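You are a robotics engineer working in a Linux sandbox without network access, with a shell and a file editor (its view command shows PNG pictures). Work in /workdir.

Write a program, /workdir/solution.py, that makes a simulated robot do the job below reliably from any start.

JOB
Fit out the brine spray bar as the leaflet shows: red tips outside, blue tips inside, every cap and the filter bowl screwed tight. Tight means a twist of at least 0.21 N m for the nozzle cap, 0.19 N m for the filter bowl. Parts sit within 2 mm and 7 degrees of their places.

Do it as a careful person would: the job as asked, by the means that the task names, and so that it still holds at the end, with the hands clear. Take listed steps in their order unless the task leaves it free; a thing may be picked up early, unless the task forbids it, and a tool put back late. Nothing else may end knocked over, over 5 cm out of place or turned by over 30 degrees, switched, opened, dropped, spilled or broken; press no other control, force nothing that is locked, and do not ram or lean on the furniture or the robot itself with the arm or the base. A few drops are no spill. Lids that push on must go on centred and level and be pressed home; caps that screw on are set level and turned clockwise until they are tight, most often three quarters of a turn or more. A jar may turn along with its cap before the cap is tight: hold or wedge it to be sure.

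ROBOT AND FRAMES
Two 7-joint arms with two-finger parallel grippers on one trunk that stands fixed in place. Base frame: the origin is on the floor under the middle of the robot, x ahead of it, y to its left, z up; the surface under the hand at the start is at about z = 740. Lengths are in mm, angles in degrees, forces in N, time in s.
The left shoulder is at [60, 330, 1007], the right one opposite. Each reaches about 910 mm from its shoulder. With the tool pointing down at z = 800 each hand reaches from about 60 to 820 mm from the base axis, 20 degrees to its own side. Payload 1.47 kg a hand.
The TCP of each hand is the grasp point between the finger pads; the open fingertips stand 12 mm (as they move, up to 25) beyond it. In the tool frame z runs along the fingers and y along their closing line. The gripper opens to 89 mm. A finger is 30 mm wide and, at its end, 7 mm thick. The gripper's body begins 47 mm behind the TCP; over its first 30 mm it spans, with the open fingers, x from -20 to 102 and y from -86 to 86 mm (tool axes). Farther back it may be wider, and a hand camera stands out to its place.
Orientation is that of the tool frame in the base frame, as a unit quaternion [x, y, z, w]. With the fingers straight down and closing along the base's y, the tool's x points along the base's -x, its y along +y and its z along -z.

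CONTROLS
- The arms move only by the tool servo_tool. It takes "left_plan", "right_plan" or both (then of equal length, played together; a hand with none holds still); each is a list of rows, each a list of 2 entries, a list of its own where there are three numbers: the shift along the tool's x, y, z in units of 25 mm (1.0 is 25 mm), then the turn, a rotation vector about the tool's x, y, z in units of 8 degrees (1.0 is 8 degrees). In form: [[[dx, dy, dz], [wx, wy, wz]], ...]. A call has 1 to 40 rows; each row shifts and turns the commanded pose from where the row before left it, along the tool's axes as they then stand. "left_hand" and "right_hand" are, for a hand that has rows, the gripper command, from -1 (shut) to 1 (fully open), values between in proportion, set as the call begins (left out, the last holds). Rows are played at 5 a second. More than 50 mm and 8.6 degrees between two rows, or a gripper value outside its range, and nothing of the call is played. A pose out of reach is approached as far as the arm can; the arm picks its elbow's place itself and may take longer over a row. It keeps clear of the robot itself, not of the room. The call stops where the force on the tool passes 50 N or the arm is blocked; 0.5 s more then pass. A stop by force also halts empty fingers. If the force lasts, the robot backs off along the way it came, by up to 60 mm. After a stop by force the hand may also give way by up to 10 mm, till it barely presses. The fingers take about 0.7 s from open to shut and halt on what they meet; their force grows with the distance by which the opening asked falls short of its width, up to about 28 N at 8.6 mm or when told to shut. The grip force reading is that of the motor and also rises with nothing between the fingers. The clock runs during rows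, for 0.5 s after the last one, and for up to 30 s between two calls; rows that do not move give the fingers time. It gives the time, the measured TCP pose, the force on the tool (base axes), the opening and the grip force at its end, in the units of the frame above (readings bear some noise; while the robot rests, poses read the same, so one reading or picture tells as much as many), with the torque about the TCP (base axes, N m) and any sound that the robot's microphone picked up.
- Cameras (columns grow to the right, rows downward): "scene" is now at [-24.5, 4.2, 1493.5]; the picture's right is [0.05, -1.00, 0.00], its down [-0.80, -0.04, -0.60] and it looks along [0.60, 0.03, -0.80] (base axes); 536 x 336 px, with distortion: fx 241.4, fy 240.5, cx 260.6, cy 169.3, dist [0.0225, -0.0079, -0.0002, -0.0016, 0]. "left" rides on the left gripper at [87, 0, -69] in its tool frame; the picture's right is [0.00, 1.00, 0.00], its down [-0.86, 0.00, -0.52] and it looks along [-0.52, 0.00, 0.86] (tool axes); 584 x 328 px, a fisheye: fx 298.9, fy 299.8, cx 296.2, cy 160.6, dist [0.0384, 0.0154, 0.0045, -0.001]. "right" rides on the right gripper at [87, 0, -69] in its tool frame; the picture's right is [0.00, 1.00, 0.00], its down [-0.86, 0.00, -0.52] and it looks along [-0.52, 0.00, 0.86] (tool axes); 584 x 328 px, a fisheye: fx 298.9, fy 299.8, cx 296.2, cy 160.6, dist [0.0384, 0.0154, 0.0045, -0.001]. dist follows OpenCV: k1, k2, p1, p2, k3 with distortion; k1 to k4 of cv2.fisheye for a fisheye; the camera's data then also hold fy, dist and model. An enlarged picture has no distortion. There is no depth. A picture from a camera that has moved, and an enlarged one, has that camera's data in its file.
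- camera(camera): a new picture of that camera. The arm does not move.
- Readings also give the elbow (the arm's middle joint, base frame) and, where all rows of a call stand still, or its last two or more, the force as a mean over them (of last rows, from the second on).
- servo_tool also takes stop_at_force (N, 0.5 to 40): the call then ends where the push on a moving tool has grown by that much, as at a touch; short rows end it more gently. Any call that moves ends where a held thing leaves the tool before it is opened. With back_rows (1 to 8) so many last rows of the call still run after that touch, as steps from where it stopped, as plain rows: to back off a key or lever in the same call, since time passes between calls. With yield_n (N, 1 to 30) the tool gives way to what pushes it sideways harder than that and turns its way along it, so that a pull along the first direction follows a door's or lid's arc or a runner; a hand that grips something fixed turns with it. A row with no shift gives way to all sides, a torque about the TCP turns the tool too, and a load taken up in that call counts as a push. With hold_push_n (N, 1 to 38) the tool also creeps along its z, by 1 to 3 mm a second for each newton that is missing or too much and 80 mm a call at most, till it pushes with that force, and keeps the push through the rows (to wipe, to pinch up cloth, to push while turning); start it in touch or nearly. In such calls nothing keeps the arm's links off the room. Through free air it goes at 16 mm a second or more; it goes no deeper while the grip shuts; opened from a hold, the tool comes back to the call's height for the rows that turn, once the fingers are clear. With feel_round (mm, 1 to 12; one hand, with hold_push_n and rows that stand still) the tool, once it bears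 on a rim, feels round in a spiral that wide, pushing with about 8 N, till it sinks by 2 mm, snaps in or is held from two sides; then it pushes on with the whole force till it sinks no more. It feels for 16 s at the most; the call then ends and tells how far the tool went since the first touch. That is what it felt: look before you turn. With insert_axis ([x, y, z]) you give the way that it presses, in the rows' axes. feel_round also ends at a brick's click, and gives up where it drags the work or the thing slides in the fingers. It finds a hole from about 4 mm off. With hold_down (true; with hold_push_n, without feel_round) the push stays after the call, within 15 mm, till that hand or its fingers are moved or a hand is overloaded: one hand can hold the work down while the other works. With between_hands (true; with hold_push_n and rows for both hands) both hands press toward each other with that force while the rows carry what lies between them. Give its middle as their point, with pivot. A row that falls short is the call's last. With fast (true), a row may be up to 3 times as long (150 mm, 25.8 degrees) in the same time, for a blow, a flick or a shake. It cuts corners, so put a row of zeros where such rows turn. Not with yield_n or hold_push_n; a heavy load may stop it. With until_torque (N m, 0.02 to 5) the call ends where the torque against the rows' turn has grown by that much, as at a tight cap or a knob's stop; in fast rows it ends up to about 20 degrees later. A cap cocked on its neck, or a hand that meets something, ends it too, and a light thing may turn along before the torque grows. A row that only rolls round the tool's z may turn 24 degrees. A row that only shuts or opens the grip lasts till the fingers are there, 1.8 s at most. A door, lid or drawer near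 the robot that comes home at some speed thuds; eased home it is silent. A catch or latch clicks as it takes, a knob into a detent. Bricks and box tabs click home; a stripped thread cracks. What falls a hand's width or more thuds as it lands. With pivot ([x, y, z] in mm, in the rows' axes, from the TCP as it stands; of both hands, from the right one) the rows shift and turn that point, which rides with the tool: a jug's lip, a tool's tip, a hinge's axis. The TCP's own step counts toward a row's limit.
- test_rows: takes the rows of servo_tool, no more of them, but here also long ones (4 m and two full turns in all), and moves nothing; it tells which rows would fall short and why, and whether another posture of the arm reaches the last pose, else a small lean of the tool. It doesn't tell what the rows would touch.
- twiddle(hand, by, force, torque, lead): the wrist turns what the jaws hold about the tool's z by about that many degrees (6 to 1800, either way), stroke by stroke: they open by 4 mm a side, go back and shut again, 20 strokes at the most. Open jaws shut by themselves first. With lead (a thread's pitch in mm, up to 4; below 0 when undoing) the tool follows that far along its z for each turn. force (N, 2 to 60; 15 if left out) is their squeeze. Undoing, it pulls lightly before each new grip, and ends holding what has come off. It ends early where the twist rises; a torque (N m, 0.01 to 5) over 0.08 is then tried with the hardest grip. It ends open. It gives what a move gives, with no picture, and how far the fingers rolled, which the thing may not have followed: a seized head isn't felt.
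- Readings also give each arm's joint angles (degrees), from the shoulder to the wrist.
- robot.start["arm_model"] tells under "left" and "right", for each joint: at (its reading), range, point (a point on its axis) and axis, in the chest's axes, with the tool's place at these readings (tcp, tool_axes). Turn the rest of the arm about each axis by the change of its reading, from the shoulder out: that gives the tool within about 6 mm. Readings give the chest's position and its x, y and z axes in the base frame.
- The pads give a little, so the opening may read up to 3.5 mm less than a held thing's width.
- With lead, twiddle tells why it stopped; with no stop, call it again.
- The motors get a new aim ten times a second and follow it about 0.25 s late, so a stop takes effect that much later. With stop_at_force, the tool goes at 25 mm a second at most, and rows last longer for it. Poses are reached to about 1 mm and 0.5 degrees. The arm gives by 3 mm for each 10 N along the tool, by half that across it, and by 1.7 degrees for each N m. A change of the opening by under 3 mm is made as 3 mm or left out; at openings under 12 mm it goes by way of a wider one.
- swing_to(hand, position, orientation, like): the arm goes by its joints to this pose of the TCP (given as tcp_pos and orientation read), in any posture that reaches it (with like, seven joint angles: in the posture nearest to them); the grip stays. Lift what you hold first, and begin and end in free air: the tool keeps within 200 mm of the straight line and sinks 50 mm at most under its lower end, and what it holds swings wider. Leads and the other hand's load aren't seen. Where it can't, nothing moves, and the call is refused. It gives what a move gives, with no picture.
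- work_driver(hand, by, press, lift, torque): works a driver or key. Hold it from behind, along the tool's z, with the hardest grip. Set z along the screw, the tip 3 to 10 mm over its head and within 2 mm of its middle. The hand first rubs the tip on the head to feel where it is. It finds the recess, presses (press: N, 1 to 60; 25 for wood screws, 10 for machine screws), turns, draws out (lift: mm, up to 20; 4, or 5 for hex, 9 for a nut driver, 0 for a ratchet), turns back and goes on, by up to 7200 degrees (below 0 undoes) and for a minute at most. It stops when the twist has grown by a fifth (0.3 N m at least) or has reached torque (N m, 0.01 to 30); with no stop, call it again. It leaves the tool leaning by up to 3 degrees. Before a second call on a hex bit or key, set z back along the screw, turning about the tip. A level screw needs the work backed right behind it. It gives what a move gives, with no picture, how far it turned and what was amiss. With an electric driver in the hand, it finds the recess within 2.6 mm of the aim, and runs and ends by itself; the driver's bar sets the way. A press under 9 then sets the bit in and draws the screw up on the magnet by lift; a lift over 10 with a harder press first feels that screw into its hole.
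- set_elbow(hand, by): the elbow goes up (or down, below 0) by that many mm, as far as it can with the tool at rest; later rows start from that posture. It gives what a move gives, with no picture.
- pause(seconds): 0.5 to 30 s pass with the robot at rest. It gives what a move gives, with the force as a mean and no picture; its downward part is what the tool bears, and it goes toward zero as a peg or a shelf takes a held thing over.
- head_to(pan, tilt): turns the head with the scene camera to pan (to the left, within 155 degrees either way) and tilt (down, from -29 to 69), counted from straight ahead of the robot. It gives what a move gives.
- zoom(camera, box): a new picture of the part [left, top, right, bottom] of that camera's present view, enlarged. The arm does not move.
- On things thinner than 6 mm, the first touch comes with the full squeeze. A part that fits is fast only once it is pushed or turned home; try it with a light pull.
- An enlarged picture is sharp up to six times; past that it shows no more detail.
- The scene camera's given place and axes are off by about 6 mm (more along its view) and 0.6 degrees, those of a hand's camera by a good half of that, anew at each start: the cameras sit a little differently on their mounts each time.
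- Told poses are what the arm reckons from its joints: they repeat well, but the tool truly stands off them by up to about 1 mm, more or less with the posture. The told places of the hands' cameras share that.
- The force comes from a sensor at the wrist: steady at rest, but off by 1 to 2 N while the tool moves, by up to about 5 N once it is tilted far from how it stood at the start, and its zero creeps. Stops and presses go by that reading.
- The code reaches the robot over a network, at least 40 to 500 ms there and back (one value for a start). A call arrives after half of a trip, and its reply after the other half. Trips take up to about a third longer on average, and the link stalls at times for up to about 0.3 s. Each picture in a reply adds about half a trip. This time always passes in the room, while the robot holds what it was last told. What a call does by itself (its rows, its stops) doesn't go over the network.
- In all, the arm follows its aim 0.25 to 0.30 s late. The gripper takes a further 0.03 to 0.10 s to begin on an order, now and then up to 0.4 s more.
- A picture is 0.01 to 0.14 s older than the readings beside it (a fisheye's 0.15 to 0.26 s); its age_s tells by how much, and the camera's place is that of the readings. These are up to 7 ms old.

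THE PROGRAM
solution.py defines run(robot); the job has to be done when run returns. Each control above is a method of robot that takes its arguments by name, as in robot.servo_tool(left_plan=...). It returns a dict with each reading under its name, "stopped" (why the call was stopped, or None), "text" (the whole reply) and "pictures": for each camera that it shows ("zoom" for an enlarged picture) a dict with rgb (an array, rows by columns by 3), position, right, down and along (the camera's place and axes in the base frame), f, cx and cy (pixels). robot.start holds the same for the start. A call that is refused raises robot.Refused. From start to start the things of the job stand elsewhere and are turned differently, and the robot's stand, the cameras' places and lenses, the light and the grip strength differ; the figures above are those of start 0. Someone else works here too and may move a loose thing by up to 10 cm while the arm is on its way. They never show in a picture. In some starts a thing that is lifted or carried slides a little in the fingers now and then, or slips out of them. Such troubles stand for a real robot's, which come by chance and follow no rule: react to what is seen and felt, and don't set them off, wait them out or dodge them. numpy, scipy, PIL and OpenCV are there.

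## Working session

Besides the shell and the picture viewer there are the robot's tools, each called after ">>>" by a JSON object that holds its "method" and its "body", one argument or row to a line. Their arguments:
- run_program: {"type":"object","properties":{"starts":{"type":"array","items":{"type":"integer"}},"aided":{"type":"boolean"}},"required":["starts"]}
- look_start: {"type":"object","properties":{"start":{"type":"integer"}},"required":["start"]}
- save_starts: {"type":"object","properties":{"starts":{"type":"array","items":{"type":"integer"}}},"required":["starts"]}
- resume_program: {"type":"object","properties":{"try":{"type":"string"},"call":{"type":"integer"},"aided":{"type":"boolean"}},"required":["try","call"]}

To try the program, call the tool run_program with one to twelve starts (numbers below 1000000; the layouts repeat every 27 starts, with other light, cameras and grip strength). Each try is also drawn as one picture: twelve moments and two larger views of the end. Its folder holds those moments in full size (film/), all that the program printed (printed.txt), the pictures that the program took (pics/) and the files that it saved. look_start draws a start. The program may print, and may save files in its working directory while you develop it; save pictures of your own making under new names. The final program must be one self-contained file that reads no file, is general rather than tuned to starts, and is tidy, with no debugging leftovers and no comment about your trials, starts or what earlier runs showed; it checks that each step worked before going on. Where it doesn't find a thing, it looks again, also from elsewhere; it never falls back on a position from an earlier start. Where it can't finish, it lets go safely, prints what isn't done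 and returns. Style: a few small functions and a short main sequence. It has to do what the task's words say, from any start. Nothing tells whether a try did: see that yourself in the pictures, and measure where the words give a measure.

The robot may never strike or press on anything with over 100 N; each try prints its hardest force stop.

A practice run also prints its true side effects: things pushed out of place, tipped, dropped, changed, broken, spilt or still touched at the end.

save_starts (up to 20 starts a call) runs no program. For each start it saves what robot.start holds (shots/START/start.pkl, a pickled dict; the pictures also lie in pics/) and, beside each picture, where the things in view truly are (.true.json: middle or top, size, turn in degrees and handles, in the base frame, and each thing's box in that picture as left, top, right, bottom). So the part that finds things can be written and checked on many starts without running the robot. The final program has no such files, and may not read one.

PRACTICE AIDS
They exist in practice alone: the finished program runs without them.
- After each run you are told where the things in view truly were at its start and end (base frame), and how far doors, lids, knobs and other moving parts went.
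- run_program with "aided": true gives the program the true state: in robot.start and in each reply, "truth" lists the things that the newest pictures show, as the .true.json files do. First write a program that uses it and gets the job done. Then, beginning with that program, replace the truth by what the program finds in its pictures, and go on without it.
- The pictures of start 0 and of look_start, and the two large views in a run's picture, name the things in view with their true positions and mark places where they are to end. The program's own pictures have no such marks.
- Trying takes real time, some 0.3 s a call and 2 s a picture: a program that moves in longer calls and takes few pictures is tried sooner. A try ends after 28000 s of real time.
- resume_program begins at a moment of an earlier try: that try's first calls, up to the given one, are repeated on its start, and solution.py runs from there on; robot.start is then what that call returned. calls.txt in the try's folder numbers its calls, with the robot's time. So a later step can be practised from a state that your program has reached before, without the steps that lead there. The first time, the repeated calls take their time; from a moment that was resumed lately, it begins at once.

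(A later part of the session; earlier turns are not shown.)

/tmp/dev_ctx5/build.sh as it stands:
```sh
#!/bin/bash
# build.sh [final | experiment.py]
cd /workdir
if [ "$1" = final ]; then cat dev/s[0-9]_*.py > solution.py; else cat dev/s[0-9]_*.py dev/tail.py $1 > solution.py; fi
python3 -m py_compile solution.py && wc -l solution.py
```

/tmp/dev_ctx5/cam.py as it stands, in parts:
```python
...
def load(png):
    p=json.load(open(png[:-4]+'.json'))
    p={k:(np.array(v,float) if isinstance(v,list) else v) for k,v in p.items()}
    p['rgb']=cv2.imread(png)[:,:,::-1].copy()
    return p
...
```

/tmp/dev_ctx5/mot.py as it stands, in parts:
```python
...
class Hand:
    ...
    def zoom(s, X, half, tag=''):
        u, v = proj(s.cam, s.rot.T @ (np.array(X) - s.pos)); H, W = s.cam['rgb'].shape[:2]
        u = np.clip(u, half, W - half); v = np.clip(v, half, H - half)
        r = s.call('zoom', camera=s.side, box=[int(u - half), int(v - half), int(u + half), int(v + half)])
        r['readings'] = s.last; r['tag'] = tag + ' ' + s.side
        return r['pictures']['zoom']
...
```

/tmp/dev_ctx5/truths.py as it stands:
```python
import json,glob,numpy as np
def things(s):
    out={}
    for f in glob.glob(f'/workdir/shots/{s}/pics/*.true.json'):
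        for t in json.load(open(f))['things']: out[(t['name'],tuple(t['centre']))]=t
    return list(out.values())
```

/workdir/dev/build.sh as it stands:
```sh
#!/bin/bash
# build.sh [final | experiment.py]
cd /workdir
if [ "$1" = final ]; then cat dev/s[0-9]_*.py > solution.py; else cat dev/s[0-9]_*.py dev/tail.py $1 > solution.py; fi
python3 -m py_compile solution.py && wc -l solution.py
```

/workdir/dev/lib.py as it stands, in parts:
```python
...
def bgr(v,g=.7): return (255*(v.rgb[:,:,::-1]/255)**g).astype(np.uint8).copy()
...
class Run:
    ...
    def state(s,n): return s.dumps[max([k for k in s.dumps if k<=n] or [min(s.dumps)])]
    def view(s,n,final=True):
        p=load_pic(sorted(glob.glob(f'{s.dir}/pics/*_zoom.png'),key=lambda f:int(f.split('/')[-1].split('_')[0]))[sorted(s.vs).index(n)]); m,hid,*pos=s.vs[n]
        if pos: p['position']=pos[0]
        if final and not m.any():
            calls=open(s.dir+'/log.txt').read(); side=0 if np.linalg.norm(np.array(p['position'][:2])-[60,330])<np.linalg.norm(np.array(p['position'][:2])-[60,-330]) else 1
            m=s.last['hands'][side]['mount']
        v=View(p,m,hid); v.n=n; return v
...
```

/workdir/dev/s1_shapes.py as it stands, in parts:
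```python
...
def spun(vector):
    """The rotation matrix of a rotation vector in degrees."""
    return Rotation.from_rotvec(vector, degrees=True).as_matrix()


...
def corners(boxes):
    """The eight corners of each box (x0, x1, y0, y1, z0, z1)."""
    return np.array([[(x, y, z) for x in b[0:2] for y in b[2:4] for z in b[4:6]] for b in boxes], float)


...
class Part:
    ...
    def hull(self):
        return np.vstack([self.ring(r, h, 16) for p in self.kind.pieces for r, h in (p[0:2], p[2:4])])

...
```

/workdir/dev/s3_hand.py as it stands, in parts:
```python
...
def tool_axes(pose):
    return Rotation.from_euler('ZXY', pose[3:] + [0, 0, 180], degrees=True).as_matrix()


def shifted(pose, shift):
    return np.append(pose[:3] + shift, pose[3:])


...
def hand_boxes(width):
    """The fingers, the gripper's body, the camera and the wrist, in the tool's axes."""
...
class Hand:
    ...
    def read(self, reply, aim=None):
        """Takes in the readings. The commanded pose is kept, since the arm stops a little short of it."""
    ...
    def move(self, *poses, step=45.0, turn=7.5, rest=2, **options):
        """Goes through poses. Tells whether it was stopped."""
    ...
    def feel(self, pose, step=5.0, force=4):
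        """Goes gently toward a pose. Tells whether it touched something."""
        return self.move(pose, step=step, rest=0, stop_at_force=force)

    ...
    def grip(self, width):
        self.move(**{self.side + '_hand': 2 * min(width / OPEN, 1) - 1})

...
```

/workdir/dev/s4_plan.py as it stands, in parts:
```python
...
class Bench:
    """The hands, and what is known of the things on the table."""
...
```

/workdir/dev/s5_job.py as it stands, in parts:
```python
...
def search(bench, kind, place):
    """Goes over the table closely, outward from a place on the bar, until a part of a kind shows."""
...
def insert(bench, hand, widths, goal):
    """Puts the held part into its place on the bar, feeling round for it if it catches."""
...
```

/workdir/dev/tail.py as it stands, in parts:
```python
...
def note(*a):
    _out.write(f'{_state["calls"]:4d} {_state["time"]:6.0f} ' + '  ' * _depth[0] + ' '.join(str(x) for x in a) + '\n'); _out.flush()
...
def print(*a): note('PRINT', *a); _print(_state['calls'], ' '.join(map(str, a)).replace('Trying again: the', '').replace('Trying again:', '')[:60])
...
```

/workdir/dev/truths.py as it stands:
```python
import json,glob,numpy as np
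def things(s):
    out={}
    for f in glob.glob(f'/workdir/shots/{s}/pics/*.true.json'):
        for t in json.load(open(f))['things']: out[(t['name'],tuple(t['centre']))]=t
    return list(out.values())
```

```bash
cd /workdir; W=230 dev/lg 026_start15 178 192 "detect|place_fix"; echo; W=230 dev/lg 026_start15 225 316 "detect|place_fix"; echo; W=260 dev/lg 026_start15 420 512 "detect|place_fix"; sed -n 186,192p runs/026_start15/calls.txt | cut -c1-300
```

```text
 180 359 <take_stock -> None 
 181 359 choose_grasp <strainer [550.75, -43.84, 746.4] t85.0 b-114 s0.68> 175 -> (G[right [540.8 -66.5 768.2 246.2 0. 60. ] rel217 (20, 15) held[-6.5 0. 32.4]], Goal[[599.8 -55.2] 175 0.0]) (1.3s)
 182 367 > look_at right [540.8 -66.5 768.2 246.2 0. 60. ] <strainer [550.75, -43.84, 746.4] t85.0 b-114 s0.68>
 184 371 <look_at -> <strainer [549.02, -41.92, 746.4] t85.0 b-108 s0.71> 
 185 371 choose_grasp <strainer [549.02, -41.92, 746.4] t85.0 b-108 s0.71> 175 -> (G[right [540.9 -66.8 767.3 251.9 0. 64. ] rel223 (20, 15) held[-7.3 0. 32.7]], Goal[[599.8 -55.2] 175 0.0]) (1.5s)
 185 371 > take G[right [540.9 -66.8 767.3 251.9 0. 64. ] rel223 (20, 15) held[-7.3 0. 32.7]]
 186 376 grip 20 -> None w20.0 gf0.1 
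 190 386 stopped: in row 8 (right hand): the force on the tool changed by as much as 
 190 386 ! take Trouble('the fingers met something on the way to the strainer')
 190 386 PRINT Trying again: the fingers met something on the way to the strainer.
 190 386 > take_stock 

 234 496 <take_stock -> None 
 235 496 choose_grasp <strainer [644.28, -53.63, 754.0] t0.0 b-166 s0.90> 175 -> (G[right [644.3 -53.6 785.1 179.9 0. 0. ] rel155 (27, 15) held[0. -0. 31.1]], Goal[[599.8 -55.2] 175 0.0]) (1.9s)
 236 503 > look_at right [644.3 -53.6 785.1 179.9 0. 0. ] <strainer [644.28, -53.63, 754.0] t0.0 b-166 s0.90>
 238 506 <look_at -> <strainer [645.16, -52.94, 753.99] t0.0 b-15 s0.93> 
 239 506 choose_grasp <strainer [645.16, -52.94, 753.99] t0.0 b-15 s0.93> 175 -> (G[right [645.2 -52.9 785.1 179.9 0. 0. ] rel155 (27, 15) held[-0. -0. 31.1]], Goal[[599.8 -55.2] 175 0.0]) (1.4s)
 239 506 > take G[right [645.2 -52.9 785.1 179.9 0. 0. ] rel155 (27, 15) held[-0. -0. 31.1]]
 240 511 grip 27 -> None w26.6 gf0.0 
 245 520 refine V245 <strainer [645.16, -52.94, 753.99] t0.0 b-15 s0.93> -> <strainer [645.12, -53.06, 753.98] t0.1 b-3 s0.72> 
 245 520 refine V245 <strainer [645.12, -53.06, 753.98] t0.1 b-3 s0.72> -> <strainer [643.13, -53.09, 751.47] t0.1 b-2 s0.99> 
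 249 525 settle [645.1 -53.1 785.1 179.9 0. 0. ] -> None at [645.1 -52.9 784.5 179.8 0.3 0.1] w26.6 F[-1.5, 0.0, 0.3] Tz-0.02 q[-11.8, 54.7, 32.1] e1168 
 250 526 grip 0 -> None w14.8 gf27.8 
 252 530 > insert right (27, 15) Goal[[599.8 -55.2] 175 0.0]
 255 533 refine V255 <strainer [599.93, -55.96, 869.08] t0.3 b-70 s0.72> -> <strainer [599.35, -55.49, 869.08] t0.8 b-89 s0.97> 
 255 533 examine_load -> None <strainer [-0.73, -0.37, 30.73] t179.4 b78 s0.97>[0.002, 0.01, -1.0] 
 257 538 feel [600.4 -55.4 867.7 170. 0.6 0.1] -> False at [600.4 -55.6 868. 170.2 0.4 0.3] w14.8 F[-1.4, 0.1, 0.7] Tz-0.01 q[-9.8, 59.0, 42.9] e1227 
 261 542 settle [600.4 -55.4 863.7 170. 0.6 0.1] -> None at [600.4 -55.7 863.9 170.2 0.6 0.3] w14.8 F[-1.5, 0.0, 0.3] Tz0.0 q[-9.9, 58.5, 42.9] e1226 
 262 546 feel [600.4 -55.4 844.7 170. 0.6 0.1] -> False at [600.5 -55.5 843.6 170.2 0.6 0.3] w14.8 F[-1.5, 0.0, 0.4] Tz0.0 q[-10.3, 56.0, 43.2] e1220 
 265 549 refine V265 <strainer [599.8, -55.22, 802.0] t0.0 b0 s0.00> -> <strainer [599.83, -55.06, 801.01] t1.8 b113 s1.00> 
 265 549 inspect right strainer 175 48 -> None 
 265 549 > fit strainer 255
 266 549 choose_grasp <strainer [509.62, -126.34, 754.0] t0.0 b-138 s0.84> 255 -> (G[right [509.6 -126.3 785.1 169.9 0. 0. ] rel145 (27, 15) held[0. -0. 31.1]], Goal[[599.2 -134.6] 255 0.0]) 
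 267 553 > look_at right [509.6 -126.3 785.1 169.9 0. 0. ] <strainer [509.62, -126.34, 754.0] t0.0 b-138 s0.84>
 270 556 <look_at -> <strainer [510.27, -125.74, 753.99] t0.0 b-5 s0.91> 
 271 556 choose_grasp <strainer [510.27, -125.74, 753.99] t0.0 b-5 s0.91> 255 -> (G[right [510.3 -125.7 785.1 169.9 0. 0. ] rel145 (27, 15) held[-0. 0. 31.1]], Goal[[599.2 -134.6] 255 0.0]) 
 271 556 > take G[right [510.3 -125.7 785.1 169.9 0. 0. ] rel145 (27, 15) held[-0. 0. 31.1]]
 272 560 grip 27 -> None w27.4 gf0.0 
 277 569 refine V277 <strainer [510.27, -125.74, 753.99] t0.0 b-5 s0.91> -> <strainer [509.24, -125.31, 753.96] t0.1 b-7 s0.99> 
 277 569 refine V277 <strainer [509.24, -125.31, 753.96] t0.1 b-7 s0.99> -> <strainer [508.62, -125.21, 753.24] t0.1 b-5 s0.99> 
 281 574 settle [509.2 -125.3 785. 169.9 0. 0. ] -> None at [509.3 -125.4 785.5 169.7 -0. 0.1] w27.4 F[-1.6, -0.1, 0.3] Tz-0.02 q[-8.2, 36.5, 40.7] e1262 
 282 576 grip 0 -> None w14.8 gf27.5 
 284 579 > insert right (27, 15) Goal[[599.2 -134.6] 255 0.0]
 287 583 refine V287 <strainer [600.15, -134.41, 869.06] t0.4 b83 s0.99> -> <strainer [600.14, -134.39, 869.06] t1.1 b74 s0.94> 
 287 583 examine_load -> None <strainer [-0.15, -0.02, 30.34] t179.2 b-73 s0.94>[0.004, -0.013, -1.0] 
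 289 587 feel [599.1 -135. 867.3 160. -0.7 0.2] -> False at [599.4 -134.6 867. 160. -0.7 0.2] w14.8 F[-1.5, 0.2, 0.5] Tz-0.03 q[-5.5, 53.8, 43.4] e1249 
 293 592 settle [599.1 -135. 863.3 160. -0.7 0.2] -> None at [599.6 -134.8 863.2 160. -0.7 0.2] w14.8 F[-1.5, 0.1, 0.4] Tz-0.03 q[-5.5, 53.3, 43.4] e1248 
 294 595 feel [599.1 -135. 844.3 160. -0.7 0.2] -> False at [599.3 -134.4 843.8 160. -0.7 0.2] w14.8 F[-1.5, 0.1, 0.5] Tz-0.02 q[-5.9, 50.7, 43.7] e1244 
 297 599 refine V297 <strainer [599.25, -134.63, 802.0] t0.0 b0 s0.00> -> <strainer [599.34, -134.61, 801.2] t0.5 b74 s1.00> 
 297 599 inspect right strainer 255 48 -> None 
 297 599 > fit strainer 335
 298 599 choose_grasp <strainer [549.26, -41.47, 746.4] t85.0 b-109 s0.84> 335 -> (G[right [540.9 -66.3 767.3 251.5 0. 64. ] rel223 (20, 15) held[-7.3 0. 32.7]], Goal[[600. -214.7] 335 0.0]) (1.4s)
 299 603 > look_at right [540.9 -66.3 767.3 251.5 0. 64. ] <strainer [549.26, -41.47, 746.4] t85.0 b-109 s0.84>
 302 608 <look_at -> <strainer [548.79, -40.94, 746.4] t85.0 b-108 s0.76> 
 303 608 choose_grasp <strainer [548.79, -40.94, 746.4] t85.0 b-108 s0.76> 335 -> (G[right [540.5 -65.8 767.3 251.6 0. 64. ] rel223 (20, 15) held[-7.3 -0. 32.7]], Goal[[600. -214.7] 335 0.0]) (1.2s)
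 303 608 > take G[right [540.5 -65.8 767.3 251.6 0. 64. ] rel223 (20, 15) held[-7.3 -0. 32.7]]
 304 612 grip 20 -> None w20.4 gf0.0 
 306 617 elbow [63.5, 4.7, -132.1] e1171 -> at [540.8 -65.7 879.6 251.7 0. 64.2] w20.4 F[-1.2, 0.0, 0.4] Tz-0.28 q[94.3, 37.8, -143.3] e1268
 309 623 refine V309 <strainer [548.79, -40.94, 746.4] t85.0 b-108 s0.76> -> <strainer [548.3, -41.64, 746.38] t85.0 b-108 s0.93> 
 309 623 refine V309 <strainer [548.3, -41.64, 746.38] t85.0 b-108 s0.93> -> <strainer [548.46, -41.26, 744.78] t85.0 b-108 s0.96> 
 311 626 stopped: in row 1 (right hand): the force on the tool changed by as much as 
 311 626 settle [540. -66.5 767.3 251.6 0. 64. ] -> True at [540.8 -64.4 772.1 252. 0.5 63.7] w20.4 F[-1.1, 0.0, 0.8] Tz-0.27 q[100.2, 33.6, -162.4] e1206 
 312 628 grip 0 -> None w0.0 gf22.0 
 314 632 ! take Trouble('the fingers did not shut on the strainer')
 314 632 PRINT Trying again: the fingers did not shut on the strainer.
 314 632 > take_stock 

 420 885 > look_at right [548.9 -37.5 767.1 183.4 0. 0. ] <strainer [548.95, -37.55, 746.4] t85.0 b71 s0.81>
 422 888 <look_at -> <strainer [549.69, -42.48, 746.4] t85.0 b-109 s0.74> 
 423 888 choose_grasp <strainer [549.69, -42.48, 746.4] t85.0 b-109 s0.74> 335 -> (G[right [541.2 -67.2 767.3 251. 0. 64. ] rel222 (20, 15) held[-7.3 0. 32.7]], Goal[[600. -214.7] 335 0.0]) (1.2s)
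 423 888 > take G[right [541.2 -67.2 767.3 251. 0. 64. ] rel222 (20, 15) held[-7.3 0. 32.7]]
 424 893 grip 20 -> None w20.0 gf0.1 
 427 901 elbow [-42.6, -1.5, -45.0] e1094 -> at [541.2 -67.8 879.9 251. -0.1 64. ] w20.0 F[-1.4, -0.1, 0.5] Tz-0.32 q[82.5, 16.8, -142.7] e1220
 430 908 refine V430 <strainer [549.69, -42.48, 746.4] t85.0 b-109 s0.74> -> <strainer [548.15, -42.63, 746.38] t85.0 b-110 s0.83> 
 430 908 refine V430 <strainer [548.15, -42.63, 746.38] t85.0 b-110 s0.83> -> <strainer [548.29, -42.2, 744.59] t85.0 b-110 s0.96> 
 431 910 stopped: in row 1 (right hand): the force on the tool changed by as much as 
 431 910 settle [539.6 -67.4 767.3 251. 0. 64. ] -> True at [541. -66.3 773.1 251.4 0.4 63.6] w20.0 F[-1.3, 0.5, 2.0] Tz-0.25 q[90.8, 12.5, -166.2] e1143 
 432 912 grip 0 -> None w0.0 gf21.9 
 434 915 ! take Trouble('the fingers did not shut on the strainer')
 434 915 PRINT Trying again: the fingers did not shut on the strainer.
 434 915 > take_stock 
 450 951 <take_stock -> None 
 451 951 choose_grasp <strainer [559.51, -48.32, 746.4] t85.0 b-117 s0.51> 335 -> (G[right [547.7 -71.7 767.3 243.2 0. 64. ] rel215 (20, 15) held[-7.3 0. 32.7]], Goal[[600. -214.7] 335 0.0]) (1.1s)
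 452 957 > look_at right [547.7 -71.7 767.3 243.2 0. 64. ] <strainer [559.51, -48.32, 746.4] t85.0 b-117 s0.51>
 454 964 elbow [43.1, 31.9, -72.0] e1282 -> at [547.9 -71.5 883. 243.1 -0.2 25.1] w40.0 F[-1.8, -0.3, 0.5] Tz-0.15 q[43.1, 31.9, -71.9] e1282
 455 964 <look_at -> <strainer [554.41, -45.01, 746.4] t85.0 b-101 s0.79> 
 456 964 choose_grasp <strainer [554.41, -45.01, 746.4] t85.0 b-101 s0.79> 335 -> (G[right [548.5 -43.9 767.1 349. 0. 0. ] rel319 (41, 9) held[-6. 0. 20.7]], Goal[[479.4 -400.1] None 90]) (2.0s)
 456 964 > take G[right [548.5 -43.9 767.1 349. 0. 0. ] rel319 (41, 9) held[-6. 0. 20.7]]
 457 969 grip 41 -> None w40.0 gf0.1 
 461 980 refine V461 <strainer [554.41, -45.01, 746.4] t85.0 b-101 s0.79> -> <strainer [554.77, -46.35, 746.39] t84.9 b-101 s0.82> 
 461 980 refine V461 <strainer [554.77, -46.35, 746.39] t84.9 b-101 s0.82> -> <strainer [555.19, -46.47, 745.85] t84.9 b-101 s0.84> 
 465 985 settle [548.9 -45.2 767.1 349. 0. 0. ] -> None at [548.8 -44.8 766.8 348.6 -0.1 -0.2] w40.0 F[-1.6, -0.1, 0.7] Tz-0.03 q[20.6, 43.1, -151.7] e1214 
 466 987 grip 0 -> None w28.5 gf28.3 
 468 990 > set_down right (41, 9) Goal[[479.4 -400.1] None 90]
 471 995 DROP <strainer [561.66, -145.61, 861.78] t85.1 b-121 s0.82> bar [265.3 -38.4]
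 473 999 ! set_down Trouble('drop strainer')
 473 999 PRINT Trying again: drop strainer.
 473 999 > take_stock 
 489 1035 <take_stock -> None 
 490 1035 test_rows: right hand would fall short: row 6 (row 6: the arm can't take that pose from this posture; short by 4.0 mm and 3.0 degrees; another posture of the arm reaches the last pose)
 491 1035 choose_grasp <strainer [552.9, -119.7, 746.4] t85.0 b-160 s0.45> 335 -> (G[right [529.6 -128.1 768.2 199.9 0. 60. ] rel177 (27, 15) held[-6.5 0. 32.4]], Goal[[600. -214.7] 335 0.0]) 
 492 1041 > look_at right [529.6 -128.1 768.2 199.9 0. 60. ] <strainer [552.9, -119.7, 746.4] t85.0 b-160 s0.45>
 494 1044 <look_at -> <strainer [551.54, -119.95, 746.4] t85.0 b-162 s0.72> 
 495 1044 test_rows: right hand would fall short: row 7, 8 (row 7: the arm is stretched; short by 28.0 mm and 19.0 degrees; another posture of the arm reaches the last pose)
 496 1044 choose_grasp <strainer [551.54, -119.95, 746.4] t85.0 b-162 s0.72> 335 -> (G[right [527.9 -127.4 768.2 197.6 0. 60. ] rel174 (27, 15) held[-6.5 -0. 32.4]], Goal[[600. -214.7] 335 0.0]) 
 496 1044 > take G[right [527.9 -127.4 768.2 197.6 0. 60. ] rel174 (27, 15) held[-6.5 -0. 32.4]]
 497 1048 grip 27 -> None w27.4 gf0.1 
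 502 1058 refine V502 <strainer [551.54, -119.95, 746.4] t85.0 b-162 s0.72> -> <strainer [550.66, -119.8, 746.38] t85.0 b-163 s0.98> 
 502 1058 refine V502 <strainer [550.66, -119.8, 746.38] t85.0 b-163 s0.98> -> <strainer [550.93, -119.73, 744.92] t85.0 b-163 s0.98> 
 506 1063 settle [527. -127.3 768.2 197.6 0. 60. ] -> None at [526.5 -126.8 768.3 197.6 -0.1 60. ] w27.4 F[-2.4, -0.1, -0.1] Tz-0.2 q[3.4, -67.2, 34.7] e1145 
 507 1065 grip 0 -> None w14.8 gf27.9 
 509 1069 > insert right (27, 15) Goal[[600. -214.7] 335 0.0]
 511 1074 GO from [526.9 -127.2 883.3 197.6 -0. 60. ] to [606.8 -196.2 895.9 250. -0. -25. ] at [588.1 -178. 892.7 236.9 0.3 -4. ] w14.8 F[-2.2, -0.1, 0.3] Tz0.0 q[-127.4, -95.3, 125.9] e1073 time_s: 1074.5 left_tcp_pos: [205.9, 626.5, 1049.3] left_orientation
 511 1074 ! insert Trouble('the right hand did not get to where it was sent')
 511 1074 PRINT Trying again: the right hand did not get to where it was sent.
 511 1074 > put_away right
186 375.7 s servo_tool
187 377.3 s servo_tool
188 379.8 s servo_tool
189 383.7 s servo_tool
190 386.5 s servo_tool
191 388.4 s servo_tool
192 393.4 s servo_tool
```

```bash
cd /workdir; ls runs/026_start15 runs/026_start15/film; ls runs/026_start15/pics | wc -l;  ls runs/026_start15/pics | head -20; cat > /tmp/a.py <<'E'
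import sys; sys.path.insert(0,'dev')
from t8 import *
r=Run('026_start15'); s=r.state(303); bar=s['bar']
print(bar.origin,bar.yaw, s['block'].origin, s['block'].yaw)
loc=lambda p:((p-bar.origin)@spun(bar.yaw*UP)).round(1)
for p in s['loose']: print(p.kind.name,loc(p.middle),round(p.tilt))
pose=np.array([540.8,-64.4,772.1,252.,0.5,63.7]); A=tool_axes(pose)
for b in hand_boxes(20):
    c=corners([b])[0]@A.T+pose[:3]; L=loc(c); print(np.round(b),L.min(0),L.max(0))
v=r.view(309); cv2.imwrite('v/a.png',bgr(v))
E
rm -f v/a.png; python3 /tmp/a.py
```

```text
runs/026_start15:
calls.txt
film
film.png
log.txt
pics
printed.txt
solution.py
state.pkl

runs/026_start15/film:
00_0s.png
01_40s.png
02_82s.png
03_120s.png
04_176s.png
05_253s.png
06_351s.png
07_490s.png
08_680s.png
09_797s.png
10_940s.png
11_1092s.png
194
000_left.json
000_left.png
000_right.json
000_right.png
000_scene.json
000_scene.png
006_zoom.json
006_zoom.png
010_zoom.json
010_zoom.png
017_zoom.json
017_zoom.png
021_zoom.json
021_zoom.png
028_zoom.json
028_zoom.png
033_zoom.json
033_zoom.png
040_zoom.json
040_zoom.png
[600.68 119.64 740.  ] -90.13717449242323 [493.32 119.64 740.  ] 90.0
cap [-82.7 -31.9   8. ] 0
blue tip [  12.4 -177.3    9. ] 0
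filter screen [-186.2 -222.3   30. ] 0
filter bowl [-39.1  76.   25.4] 94
blue tip [220.6  75.8   9. ] 0
cap [ 375.9 -221.7    8. ] 0
cap [ 200.2 -218.8    8. ] 0
red tip [ 190.4 -108.7    9. ] 0
cap [122.8  72.2   8. ] 0
strainer [160.7 -51.5   6.4] 85
strainer [ 195.3 -195.8   14. ] 0
red tip [120.3 -55.3   9. ] 0
[-15.  15. -10. -17.   3.  25.] [151.2 -76.7   7.4] [184.8 -60.   44.1]
[-15.  15.  10.  17.   3.  25.] [159.5 -51.    7.6] [193.1 -34.3  44.3]
[-15.  15. -10. -24. -13.   5.] [166.1 -87.8  16.2] [198.5 -65.6  51.2]
[-15.  15.  10.  24. -13.   5.] [176.5 -55.4  16.5] [208.9 -33.3  51.5]
[-19.  19. -10. -32. -30. -11.] [ 175.6 -100.7   19.6] [214.7 -69.6  62.3]
[-19.  19.  10.  32. -30. -11.] [188.5 -60.7  20. ] [227.5 -29.6  62.7]
[-19.  19. -10. -48. -50. -25.] [ 182.6 -121.5   25.7] [231.7 -73.5  71.2]
[-19.  19.  10.  48. -50. -25.] [200.4 -66.3  26.2] [249.5 -18.3  71.7]
[-21  21 -45  45 -75 -47] [ 201.5 -125.9   33.7] [270.8 -27.   84.5]
[ -40   40  -52   52 -160  -72] [ 212.6 -158.7   27.7] [353.4 -24.9 139.3]
[ -57  104  -25   25 -115  -73] [ 194.6 -122.6   13.1] [314.  -42.6 176.5]
[ 70 104 -20  20 -90 -47] [174.  -94.6 115.5] [237.3 -40.1 165.4]
[ -45   45  -45   45 -290 -160] [ 287.6 -188.9   62.3] [464.2 -55.4 201.3]
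```

View /workdir/v/a.png

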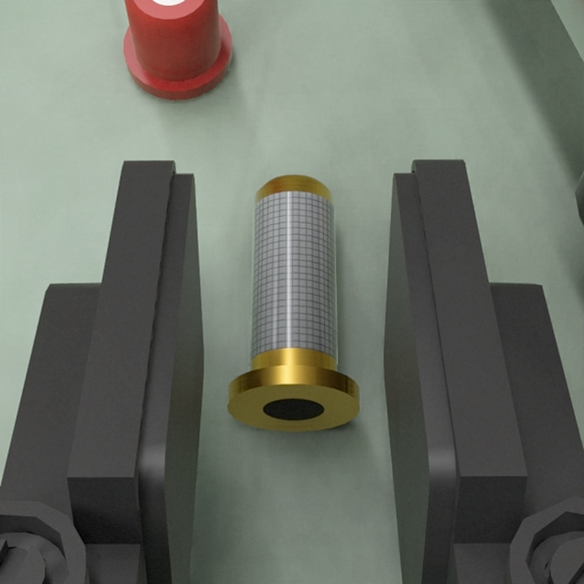

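```bash
cd /workdir; cat runs/026_start15/printed.txt | tail -20; grep -n "lean\| l6\| 6[04]\. \]" runs/025*/log.txt | grep "> take" | cut -c1-200 | head -30
```

```text
162 The strainer left the fingers early; looking whether it fell
165  strainer does not sit in its place.
190  fingers met something on the way to the strainer.
218  fingers met something on the way to the strainer.
314  fingers did not shut on the strainer.
341  fingers met something on the way to the strainer.
369  fingers met something on the way to the strainer.
397  fingers met something on the way to the strainer.
434  fingers did not shut on the strainer.
473  drop strainer.
511  right hand did not get to where it was sent.
513  right hand did not get to where it was sent.
514  right hand did not get to where it was sent.
515  right hand did not get to where it was sent.
516  right hand did not get to where it was sent.
518  right hand did not get to where it was sent.
518 Stopped: the right hand did not get to where it was sent. No
522 The right hand is not clear: the right hand did not get to w
runs/025_start13/log.txt:184: 256    418   > take  G[left [373.9 106.7 767.3 279.4   0.   64. ] rel315 (20, 15) held[-7.3  0.  32.7]]
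```

```bash
cd /workdir; cat > /tmp/a.py <<'E'
import sys; sys.path.insert(0,'dev')
from t8 import *
r=Run('026_start15'); s=r.state(303); bar=s['bar']
loc=lambda p:((p-bar.origin)@spun(bar.yaw*UP)).round(1)
for n,s in r.dumps.items():
    if n>150: print(n,[(p.kind.name[:3],loc(p.middle)[:2].tolist(),round(p.tilt)) for p in s['loose'] if 150<loc(p.middle)[0]<330 and loc(p.middle)[1]<-80])
pose=np.array([540.8,-64.4,772.1,252.,0.5,63.7]); A=tool_axes(pose)
s=r.state(303); tip=[p for p in s['loose'] if p.kind is RED_TIP and loc(p.middle)[0]>150][0]
print(((tip.hull()-pose[:3])@A)[np.argsort(((tip.hull()-pose[:3])@A)[:,0])[-6:]])
print('table corner in tool', )
E
python3 /tmp/a.py; W=230 dev/lg 025_start13 256 275 
```

```text
181 [('cap', [202.1, -218.4], 0), ('str', [247.9, -89.0], 0), ('red', [192.0, -108.9], 0)]
185 [('cap', [202.1, -218.4], 0), ('red', [192.0, -108.9], 0), ('str', [244.2, -89.6], 0)]
207 [('cap', [201.6, -219.4], 0), ('red', [192.2, -108.8], 0), ('str', [250.7, -91.1], 0)]
212 [('cap', [201.6, -219.4], 0), ('red', [192.2, -108.8], 0), ('str', [244.0, -89.7], 0)]
235 [('cap', [200.7, -220.6], 0), ('str', [246.2, -90.5], 0), ('red', [190.8, -109.9], 0)]
239 [('cap', [200.7, -220.6], 0), ('str', [246.2, -90.5], 0), ('red', [189.9, -105.8], 0)]
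265 [('cap', [200.7, -220.6], 0), ('str', [246.2, -90.5], 0), ('red', [189.9, -105.8], 0)]
266 [('cap', [200.7, -220.6], 0), ('str', [246.2, -90.5], 0), ('red', [189.9, -105.8], 0)]
271 [('cap', [200.2, -218.8], 0), ('str', [245.6, -89.8], 0), ('red', [190.4, -108.7], 0)]
297 [('cap', [200.2, -218.8], 0), ('red', [190.4, -108.7], 0)]
298 [('cap', [200.2, -218.8], 0), ('red', [190.4, -108.7], 0)]
303 [('cap', [200.2, -218.8], 0), ('red', [190.4, -108.7], 0), ('str', [195.3, -195.8], 0)]
331 [('cap', [203.2, -220.6], 0), ('red', [193.3, -109.8], 0)]
336 [('cap', [203.2, -220.6], 0), ('red', [193.3, -109.8], 0)]
358 [('cap', [200.8, -218.9], 0), ('red', [190.7, -108.3], 0)]
363 [('cap', [200.8, -218.9], 0), ('red', [190.7, -108.3], 0)]
386 [('cap', [202.4, -222.1], 0), ('red', [192.4, -112.5], 0)]
391 [('cap', [202.4, -222.1], 0), ('red', [192.4, -112.5], 0)]
419 [('cap', [198.7, -222.8], 0), ('red', [188.7, -110.5], 0)]
423 [('cap', [199.4, -218.3], 0), ('red', [189.7, -108.1], 0)]
451 [('cap', [204.0, -221.4], 0), ('red', [193.7, -110.8], 0)]
456 [('cap', [204.0, -221.4], 0), ('red', [193.7, -110.8], 0)]
491 [('cap', [200.0, -219.0], 0), ('red', [190.0, -108.3], 0)]
496 [('cap', [200.0, -219.0], 0), ('red', [189.4, -109.2], 0)]
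522 [('cap', [200.0, -219.0], 0), ('red', [189.4, -109.2], 0)]
[[-20.62 -49.6  -10.87]
 [-20.13 -41.38  -9.72]
 [-19.93 -48.44  -9.45]
 [-19.61 -42.95  -8.69]
 [-19.5  -46.77  -8.54]
 [-19.38 -44.84  -8.27]]
table corner in tool
 256 418 choose_grasp <strainer [369.65, 132.48, 746.4] t85.0 b-81 s0.80> 255 -> (G[left [373.9 106.7 767.3 279.4 0. 64. ] rel315 (20, 15) held[-7.3 0. 32.7]], Goal[[550.2 -34.6] 255 0.0]) 
 256 418 > take G[left [373.9 106.7 767.3 279.4 0. 64. ] rel315 (20, 15) held[-7.3 0. 32.7]]
 257 421 grip 20 -> None w19.9 gf0.1 
 261 429 refine V261 <strainer [369.65, 132.48, 746.4] t85.0 b-81 s0.80> -> <strainer [369.15, 131.72, 746.38] t85.0 b-81 s0.96> 
 261 429 refine V261 <strainer [369.15, 131.72, 746.38] t85.0 b-81 s0.96> -> <strainer [369.11, 131.98, 745.33] t85.0 b-81 s0.96> 
 265 432 settle [373.4 105.9 767.3 279.4 0. 64. ] -> None at [373.7 106.1 767.2 279.5 -0.1 64. ] w19.9 F[-1.3, -2.4, -0.9] Tz-0.15 q[-28.9, 100.0, 165.6] e1161 
 266 433 grip 0 -> None w14.7 gf27.5 
 268 436 > insert left (20, 15) Goal[[550.2 -34.6] 255 0.0]
 271 441 refine V271 <strainer [549.84, -34.34, 869.3] t0.2 b75 s0.96> -> <strainer [549.43, -33.88, 869.09] t0.6 b175 s0.85> 
 271 441 examine_load -> None <strainer [-6.81, -0.32, 32.65] t159.1 b-178 s0.85>[-0.357, -0.012, -0.934] 
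 273 444 feel [547.7 -16.7 865.1 280. -0.7 -20.9] -> False at [547.3 -17. 864.9 280. -0.7 -21. ] w14.7 F[-0.3, 0.5, -1.2] Tz-0.02 q[16.7, 35.5, 118.4] e1255 
```

```bash
cd /workdir; for d in runs/021* runs/023* runs/025*; do echo -n "$(basename $d): "; awk '/> fit filter bowl None/{f=1} /> fit filter screen/{f=0} f' $d/log.txt | grep -E "> take |settle|feel" | sed 's/  */ /g; s/\[ /[/g' | awk '{ if ($4=="take") {match($0,/G\[.*rel[0-9]+/); printf "%s | ", substr($0,RSTART+2,RLENGTH-2)} else {match($0,/q\[.*/); printf "%s ", substr($0,RSTART,RLENGTH)} }' | cut -c1-330; echo; done
```

```text
021_start0: 
021_start1: 
021_start2: 
021_start3: 
021_start4: 
021_start5: 
021_start6: 
021_start7: 
023_start10: 
023_start11: 
023_start4: 
023_start6: 
023_start8: 
023_start9: 
025_start12: 
025_start13: 
025_start14: 
025_start16: 
025_start19: 
025_start4: 
025_start6: 
025_start9: 
```

```bash
cd /workdir; for d in runs/021* runs/023* runs/025*; do echo -n "$(basename $d): "; grep -A9 -E "> take .* (5[0-9]|6[0-9])\. \]" $d/log.txt | grep -E "> take |settle|set_down|insert" | sed 's/  */ /g; s/\[ /[/g; s/^ //' | python3 -c "
import sys,re
for l in sys.stdin:
    m=re.search(r'G\[(\w).*? (\S+) (\S+) ?\] rel(\d+)',l)
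    if m: print(m.groups(),end=' ')
    m=re.search(r'q\[.*',l)
    if m: print(m.group().strip(),end=' | ')
print()"; done; grep -n "fit filter" runs/025_start12/log.txt; W=200 dev/lg 025_start12 640 720 | head -40
```

```text
021_start0: 
021_start1: 
021_start2: 
021_start3: ('r', '0.', '52.', '79') q[-49.4, 76.7, 153.9] e1217 | 
021_start4: 
021_start5: 
021_start6: 
021_start7: ('r', '0.', '52.', '65') q[22.8, 76.9, 110.2] e1062 | 
023_start10: 
023_start11: ('r', '0.', '60.', '105') q[-59.1, 55.4, 148.7] e1224 | ('l', '0.', '64.', '216') q[-105.4, 38.6, 136.7] e1133 | 
023_start4: 
023_start6: 
023_start8: ('r', '0.', '60.', '300') q[12.0, 84.6, -138.4] e1135 | 
023_start9: ('r', '0.', '64.', '207') q[-43.3, -52.0, -36.1] e1131 | ('r', '0.', '64.', '164') q[-4.0, -50.5, 90.4] e993 | ('r', '0.', '52.', '74') q[-25.9, 74.0, 136.1] e1159 | 
025_start12: 
025_start13: ('l', '0.', '64.', '315') q[-28.9, 100.0, 165.6] e1161 | 
025_start14: ('r', '0.', '52.', '143') q[-114.5, 39.5, 156.1] e1267 | 
025_start16: ('l', '0.', '56.', '180') q[4.2, -55.8, -12.9] e1183 | 
025_start19: 
025_start4: 
025_start6: 
025_start9: 
 642 1240 elbow [-41.5, 33.6, -92.2] e1283 -> at [374.1 -406.1 880.3 301.5 0. -29.7] w65.2 F[0.7, 1.2, 0.4] Tz-0.1 q[-41.5, 33.6, -92.2] e1283
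 645 1246 refine V645 <filter bowl [381.8, -416.65, 765.41] t94.0 b121 s0.97> -> <filter bowl [381.14, -416.75, 765.42] t94.0 b119 s0.91> 
 645 1246 refine V645 <filter bowl [381.14, -416.75, 765.42] t94.0 b119 s0.91> -> <filter bowl [381.02, -416.62, 765.54] t94.0 b119 s0.93> 
 649 1251 settle [374.4 -405.6 770. 301.1 0. -30. ] -> None at [374.4 -405.6 770.1 301.1 0.1 -30.1] w65.2 F[1.3, 1.7, 0.2] Tz-0.16 q[-88.8, 21.7, -45.3] e1302 
 650 1252 grip 0 -> None w49.7 gf27.3 
 652 1256 > set_down right (65, 47) Goal[[670.9 -105.8] None 0]
 655 1263 elbow [56.8, 79.9, -121.0] e1161 -> at [671.9 -110.8 900.6 280.2 -0.1 64.1] w49.7 F[1.9, 0.7, -0.9] Tz0.25 q[56.7, 79.9, -120.9] e1161
 656 1263 refine V656 <filter bowl [670.9, -105.36, 888.02] t0.2 b66 s0.91> -> <filter bowl [671.37, -105.43, 887.71] t0.2 b123 s0.97> 
 656 1263 examine_load -> None <filter bowl [-9.25, 0.45, 10.47] t115.7 b-0 s0.97>[0.901, -0.003, -0.434] 
 658 1266 elbow [56.7, 79.9, -121.0] e1162 -> at [671.1 -110.2 901.3 280.2 -0.1 64.1] w49.7 F[1.6, 1.1, -1.2] Tz0.22 q[56.7, 79.9, -121.0] e1162
 659 1266 detect V659 -> () 
 660 1272 feel [671.5 -111.2 792.9 280. -0.2 64.3] -> False at [671. -111.7 791.8 280.2 -0.1 64.1] w49.7 F[1.8, 1.0, -0.7] Tz0.24 q[56.2, 75.1, -128.3] e1108 
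 661 1274 stopped: in row 6 (right hand): the force on the tool changed by as much as 
 661 1274 feel [671.5 -111.2 782.9 280. -0.2 64.3] -> True at [671.5 -111.6 787.7 280.1 -0. 64.2] w49.7 F[1.9, 0.9, 0.2] Tz0.22 q[56.1, 74.9, -128.5] e1104 
 663 1278 > look_at right [671.5 -111.2 786.9 280. -0.2 64.3] <filter bowl [671.0, -106.21, 774.81] t0.2 b154 s0.97>
 666 1282 detect V666 -> (<filter bowl [670.8, -107.61, 774.0] t0.0 b-159 s0.99>) 
 666 1282 <look_at -> <filter bowl [670.8, -107.61, 774.0] t0.0 b-159 s0.99> 
 666 1282 > fit filter screen 0
 667 1282 choose_grasp <filter screen [808.73, -431.85, 770.0] t0.0 b-129 s0.88> 0 -> (G[right [805.7 -430.4 790.4 155.1 0. 22. ] rel163 (37, 24) held[-4.5 -0. 20.1]], Goal[[685.4 -374.4] 0 0.0]) 
 668 1285 > look_at right [805.7 -430.4 790.4 155.1 0. 22. ] <filter screen [808.73, -431.85, 770.0] t0.0 b-129 s0.88>
 671 1292 elbow [32.2, 47.6, 4.1] e1143 -> at [805.1 -430.9 879.2 154.8 -0. 21.7] w57.2 F[0.9, 1.1, 1.2] Tz-0.08 q[15.0, 44.3, 12.6] e1157
 672 1292 detect V672 -> () 
 672 1292 <look_at -> <filter screen [808.73, -431.85, 770.0] t0.0 b-129 s0.88> 
 673 1292 choose_grasp <filter screen [808.73, -431.85, 770.0] t0.0 b-129 s0.88> 0 -> (G[right [805.7 -430.4 790.4 155.1 0. 22. ] rel163 (37, 24) held[-4.5 -0. 20.1]], Goal[[685.4 -374.4] 0 0.0]) 
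 673 1292 > take G[right [805.7 -430.4 790.4 155.1 0. 22. ] rel163 (37, 24) held[-4.5 -0. 20.1]]
 674 1295 grip 37 -> None w37.1 gf0.0 
 679 1304 refine V679 <filter screen [808.73, -431.85, 770.0] t0.0 b-129 s0.88> -> <filter screen [809.24, -431.6, 769.98] t0.3 b-8 s0.87> 
 679 1304 refine V679 <filter screen [809.24, -431.6, 769.98] t0.3 b-8 s0.87> -> <filter screen [809.11, -431.53, 769.78] t0.3 b-8 s0.87> 
 683 1309 settle [806.2 -430.2 790.3 155.1 0. 22. ] -> None at [806.1 -430.1 790.5 155.5 -0.2 22.2] w37.1 F[0.9, 1.0, 0.8] Tz-0.08 q[16.5, 33.9, 11.7] e1123 
 684 1310 grip 0 -> None w24.5 gf28.0 
 686 1314 > insert right (37, 24) Goal[[685.4 -374.4] 0 0.0]
 689 1318 refine V689 <filter screen [685.38, -374.44, 884.8] t0.1 b-1 s0.87> -> <filter screen [685.47, -374.37, 884.82] t0.2 b45 s0.93> 
 689 1318 examine_load -> None <filter screen [-4.57, -0.1, 20.7] t157.5 b-0 s0.93>[0.382, -0.003, -0.924] 
 691 1323 feel [681.9 -373.3 859.9 160. -0.2 22.5] -> False at [681.8 -373.2 859.3 159.9 0. 22.5] w24.5 F[0.9, 1.1, 1.0] Tz-0.08 q[8.4, 23.1, 13.3] e1248 
 695 1327 settle [681.9 -373.3 855.9 160. -0.2 22.5] -> None at [682. -373.7 856.4 159.9 0. 22.5] w24.5 F[1.0, 0.9, 0.9] Tz-0.09 q[8.6, 22.7, 13.2] e1246 
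 696 1330 feel [681.9 -373.3 840.9 160. -0.2 22.5] -> False at [681.9 -373.1 842.9 159.9 0. 22.4] w24.5 F[-0.1, 1.3, 4.9] Tz-0.1 q[9.4, 21.0, 12.8] e1242 
 699 1334 refine V699 <filter screen [685.45, -374.37, 822.0] t0.0 b0 s0.00> -> <filter screen [685.36, -374.31, 822.21] t0.8 b-8 s0.95> 
 699 1334 inspect right filter screen 0 52 -> None 
 699 1334 > fit filter bowl 0
 700 1334 choose_grasp <filter bowl [670.8, -107.61, 774.0] t0.0 b-159 s0.99> 0 -> (G[right [670.8 -107.6 766.2 155.1 0. 0. ] rel135 (65, 53) held[-0. 0. -7.8]], Goal[[685.4 -374.4] 0 0.0]) 
```

```bash
cd /workdir; cat dev/x5.py | head -30; cat > dev/x7.py <<'E'
def experiment(robot):
    b = Bench(robot); _state['last'] = robot.start; h = b.hands[1]; l = b.hands[0]
    def rd(t):
        r = robot.pause(seconds=1); note(t, r['right_tcp_pos'], r['right_force'], r['right_torque'], r['right_joint angles'], r['right_elbow'])
    rd('at stop')
    h.feel(shifted(h.pose, -3 * UP), 1, 8); rd('pressed')
    note(robot.camera(camera='scene')['text'][:100])
    robot.zoom(camera='scene', box=[200, 100, 400, 260])
    for pose in ([420, 120, 830, 130, 0, 60], [400, 60, 800, 130, 0, 60]):
        pass
    h.move(shifted(h.pose, 12 * UP)); rd('free')
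E
cp solution.py /tmp/old_solution.py; python3 - <<'E'
import pickle
s=pickle.load(open('/workdir/shots/15/start.pkl','rb')); print({k:v for k,v in s['pictures']['scene'].items() if k!='rgb'})
E
```

```text
def experiment(robot):
    h = Hand.__new__(Hand); h.robot, h.side, h.sign, h.held = robot, 'right', -1, None
    h.shoulder = np.array([60, -330, 1007.]); h.read(robot.pause(seconds=0.5))
    az = h.azimuth(h.pose)
    def P(w, z): return np.array([450.1, -235.2, z, az + w, 0, 0])
    def yaw():
        r = robot.camera(camera='right')
        return [t.get('yaw') for t in r.get('truth', []) if 'cap' in t['name'] and abs(t['centre'][1] + 235) < 5 and abs(t['centre'][0] - 450) < 5]
    def trial(z, limit, turn=3, arc=40, **k):
        h.go(P(200, z)); zero = h.twist; h.grip(0); w = h.width
        st = h.move(P(200 - arc, z), turn=turn, rest=0, until_torque=limit, **k); t = h.twist - zero; a = az + 200 - h.pose[3]
        h.grip(42); note(f'z{z} lim{limit} turn{turn} stop{st} after{a:.0f} T{t:.2f} w{w}', yaw())
    note(yaw())
    for lim in (0.25, 0.28, 0.32): trial(833.7, lim)
    for z in (829, 825, 822):
        for lim in (0.28, 0.34): trial(z, lim)
    trial(829, 0.32, 7.5, 60); trial(829, 0.32, 1, 20)
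    for z in (833.7, 826):
        h.go(P(180, z))
        for tq in (0.28, 0.4):
            r = robot.twiddle(hand='right', by=60, force=60, torque=tq); h.read(r)
            note('twiddle', z, tq, ' '.join(l for l in r['text'].split('\n') if not l.startswith(('left', 'right', 'time', 'chest', 'head')))[:400], r['right_grip_force'], yaw())
{'position': array([ -26.5,   11.8, 1492. ]), 'right': array([ 0.1538, -0.9881,  0.    ]), 'down': array([-0.8005, -0.1246, -0.5862]), 'along': array([ 0.5792,  0.0901, -0.8102]), 'f': 232.1, 'cx': 260.6, 'cy': 169.3, 'fy': 231.3, 'dist': array([ 0.0225, -0.0079, -0.0002, -0.0016,  0.    ]), 'model': 'radial', 'age_s': 0.03}
```

```bash
cd /workdir; cat > dev/x7.py <<'E'
def experiment(robot):
    robot.start = dict(pickle.load(open('/workdir/shots/15/start.pkl', 'rb'))) if False else robot.start
    def mk(side):
        h = Hand.__new__(Hand); h.robot, h.side, h.sign, h.held = robot, side, 1 if side == 'left' else -1, None
        h.shoulder = np.array([60, 330 * h.sign, 1007.]); h.read(robot.pause(seconds=0.5)); return h
    h, l = mk('right'), mk('left')
    def rd(t):
        r = robot.pause(seconds=1); note(t, r['right_tcp_pos'], r['right_force'], r['right_torque'], r['right_joint angles'], r['right_elbow'])
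    rd('at stop')
    h.feel(shifted(h.pose, -3 * UP), 1, 8); rd('pressed')
    l.grip(89)
    l.go(np.array([330, 60, 950, l.aim[3], 0, 0.])); l.go(np.array([330, 60, 950, 150 + 360 * round((l.aim[3] - 150) / 360), 0, -20.]))
    l.go(shifted(l.aim, -130 * UP))
    robot.camera(camera='left'); robot.zoom(camera='left', box=[150, 0, 430, 220])
    robot.zoom(camera='scene', box=[200, 100, 400, 260])
    h.move(shifted(h.pose, 12 * UP)); rd('free')
E
dev/build.sh dev/x7.py
```

```text
1477 solution.py
```

>>> {"method": "resume_program", "body": {
  "try": "026_start15",
  "call": 311
}}

```text
start 15: the program ran to its end; ended at 650 s after 14 calls; force stops 0; side effects: none; picture: runs/027_start15/film.png
truly, at the start (base frame, mm): tip strainer middle [573.0, 309.0, 754.0], turned 135.0 degrees; red spray tip middle [545.0, -2.0, 749.0], turned -113.0 degrees; tip strainer middle [510.0, -126.0, 754.0], turned 51.0 degrees; blue spray tip middle [422.0, 108.0, 749.0], turned -82.0 degrees; tip strainer middle [645.0, -53.0, 754.0], turned -139.0 degrees; blue spray tip middle [676.0, -102.0, 749.0], turned -86.0 degrees; tip strainer middle [365.0, 148.0, 754.0], turned 178.0 degrees; red spray tip middle [491.0, -70.0, 749.0], turned -85.0 degrees; filter screen middle [377.0, 307.0, 770.0], turned -45.0 degrees; nozzle cap middle [567.0, 202.0, 748.0], turned 17.0 degrees; nozzle cap middle [672.0, -5.0, 748.0], turned -164.0 degrees; nozzle cap middle [376.0, -256.0, 748.0], turned 98.0 degrees; nozzle cap middle [380.0, -79.0, 748.0], turned -2.0 degrees; filter bowl middle [674.0, 159.0, 765.0], turned -17.0 degrees; strainer block middle [490.0, 120.0, 749.0], turned -90.0 degrees; leaflet middle [837.0, -19.0, 873.0], turned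 -92.0 degrees
truly, at the end (base frame, mm): tip strainer middle [600.0, 25.0, 802.0], turned 123.0 degrees; red spray tip middle [545.0, -2.0, 749.0], turned -113.0 degrees; tip strainer middle [600.0, -135.0, 802.0], turned 31.0 degrees; blue spray tip middle [422.0, 108.0, 749.0], turned -82.0 degrees; tip strainer middle [600.0, -55.0, 802.0], turned -164.0 degrees; blue spray tip middle [676.0, -102.0, 749.0], turned -86.0 degrees; tip strainer middle [549.0, -41.0, 746.0], turned 159.0 degrees; red spray tip middle [491.0, -70.0, 749.0], turned -85.0 degrees; filter screen middle [377.0, 307.0, 770.0], turned -45.0 degrees; nozzle cap middle [567.0, 202.0, 748.0], turned 17.0 degrees; nozzle cap middle [672.0, -5.0, 748.0], turned -164.0 degrees; nozzle cap middle [376.0, -256.0, 748.0], turned 98.0 degrees; nozzle cap middle [380.0, -79.0, 748.0], turned -2.0 degrees; filter bowl middle [674.0, 159.0, 765.0], turned -17.0 degrees; strainer block middle [490.0, 120.0, 749.0], turned -90.0 degrees; leaflet middle [837.0, -19.0, 873.0], turned -92.0 degrees
```

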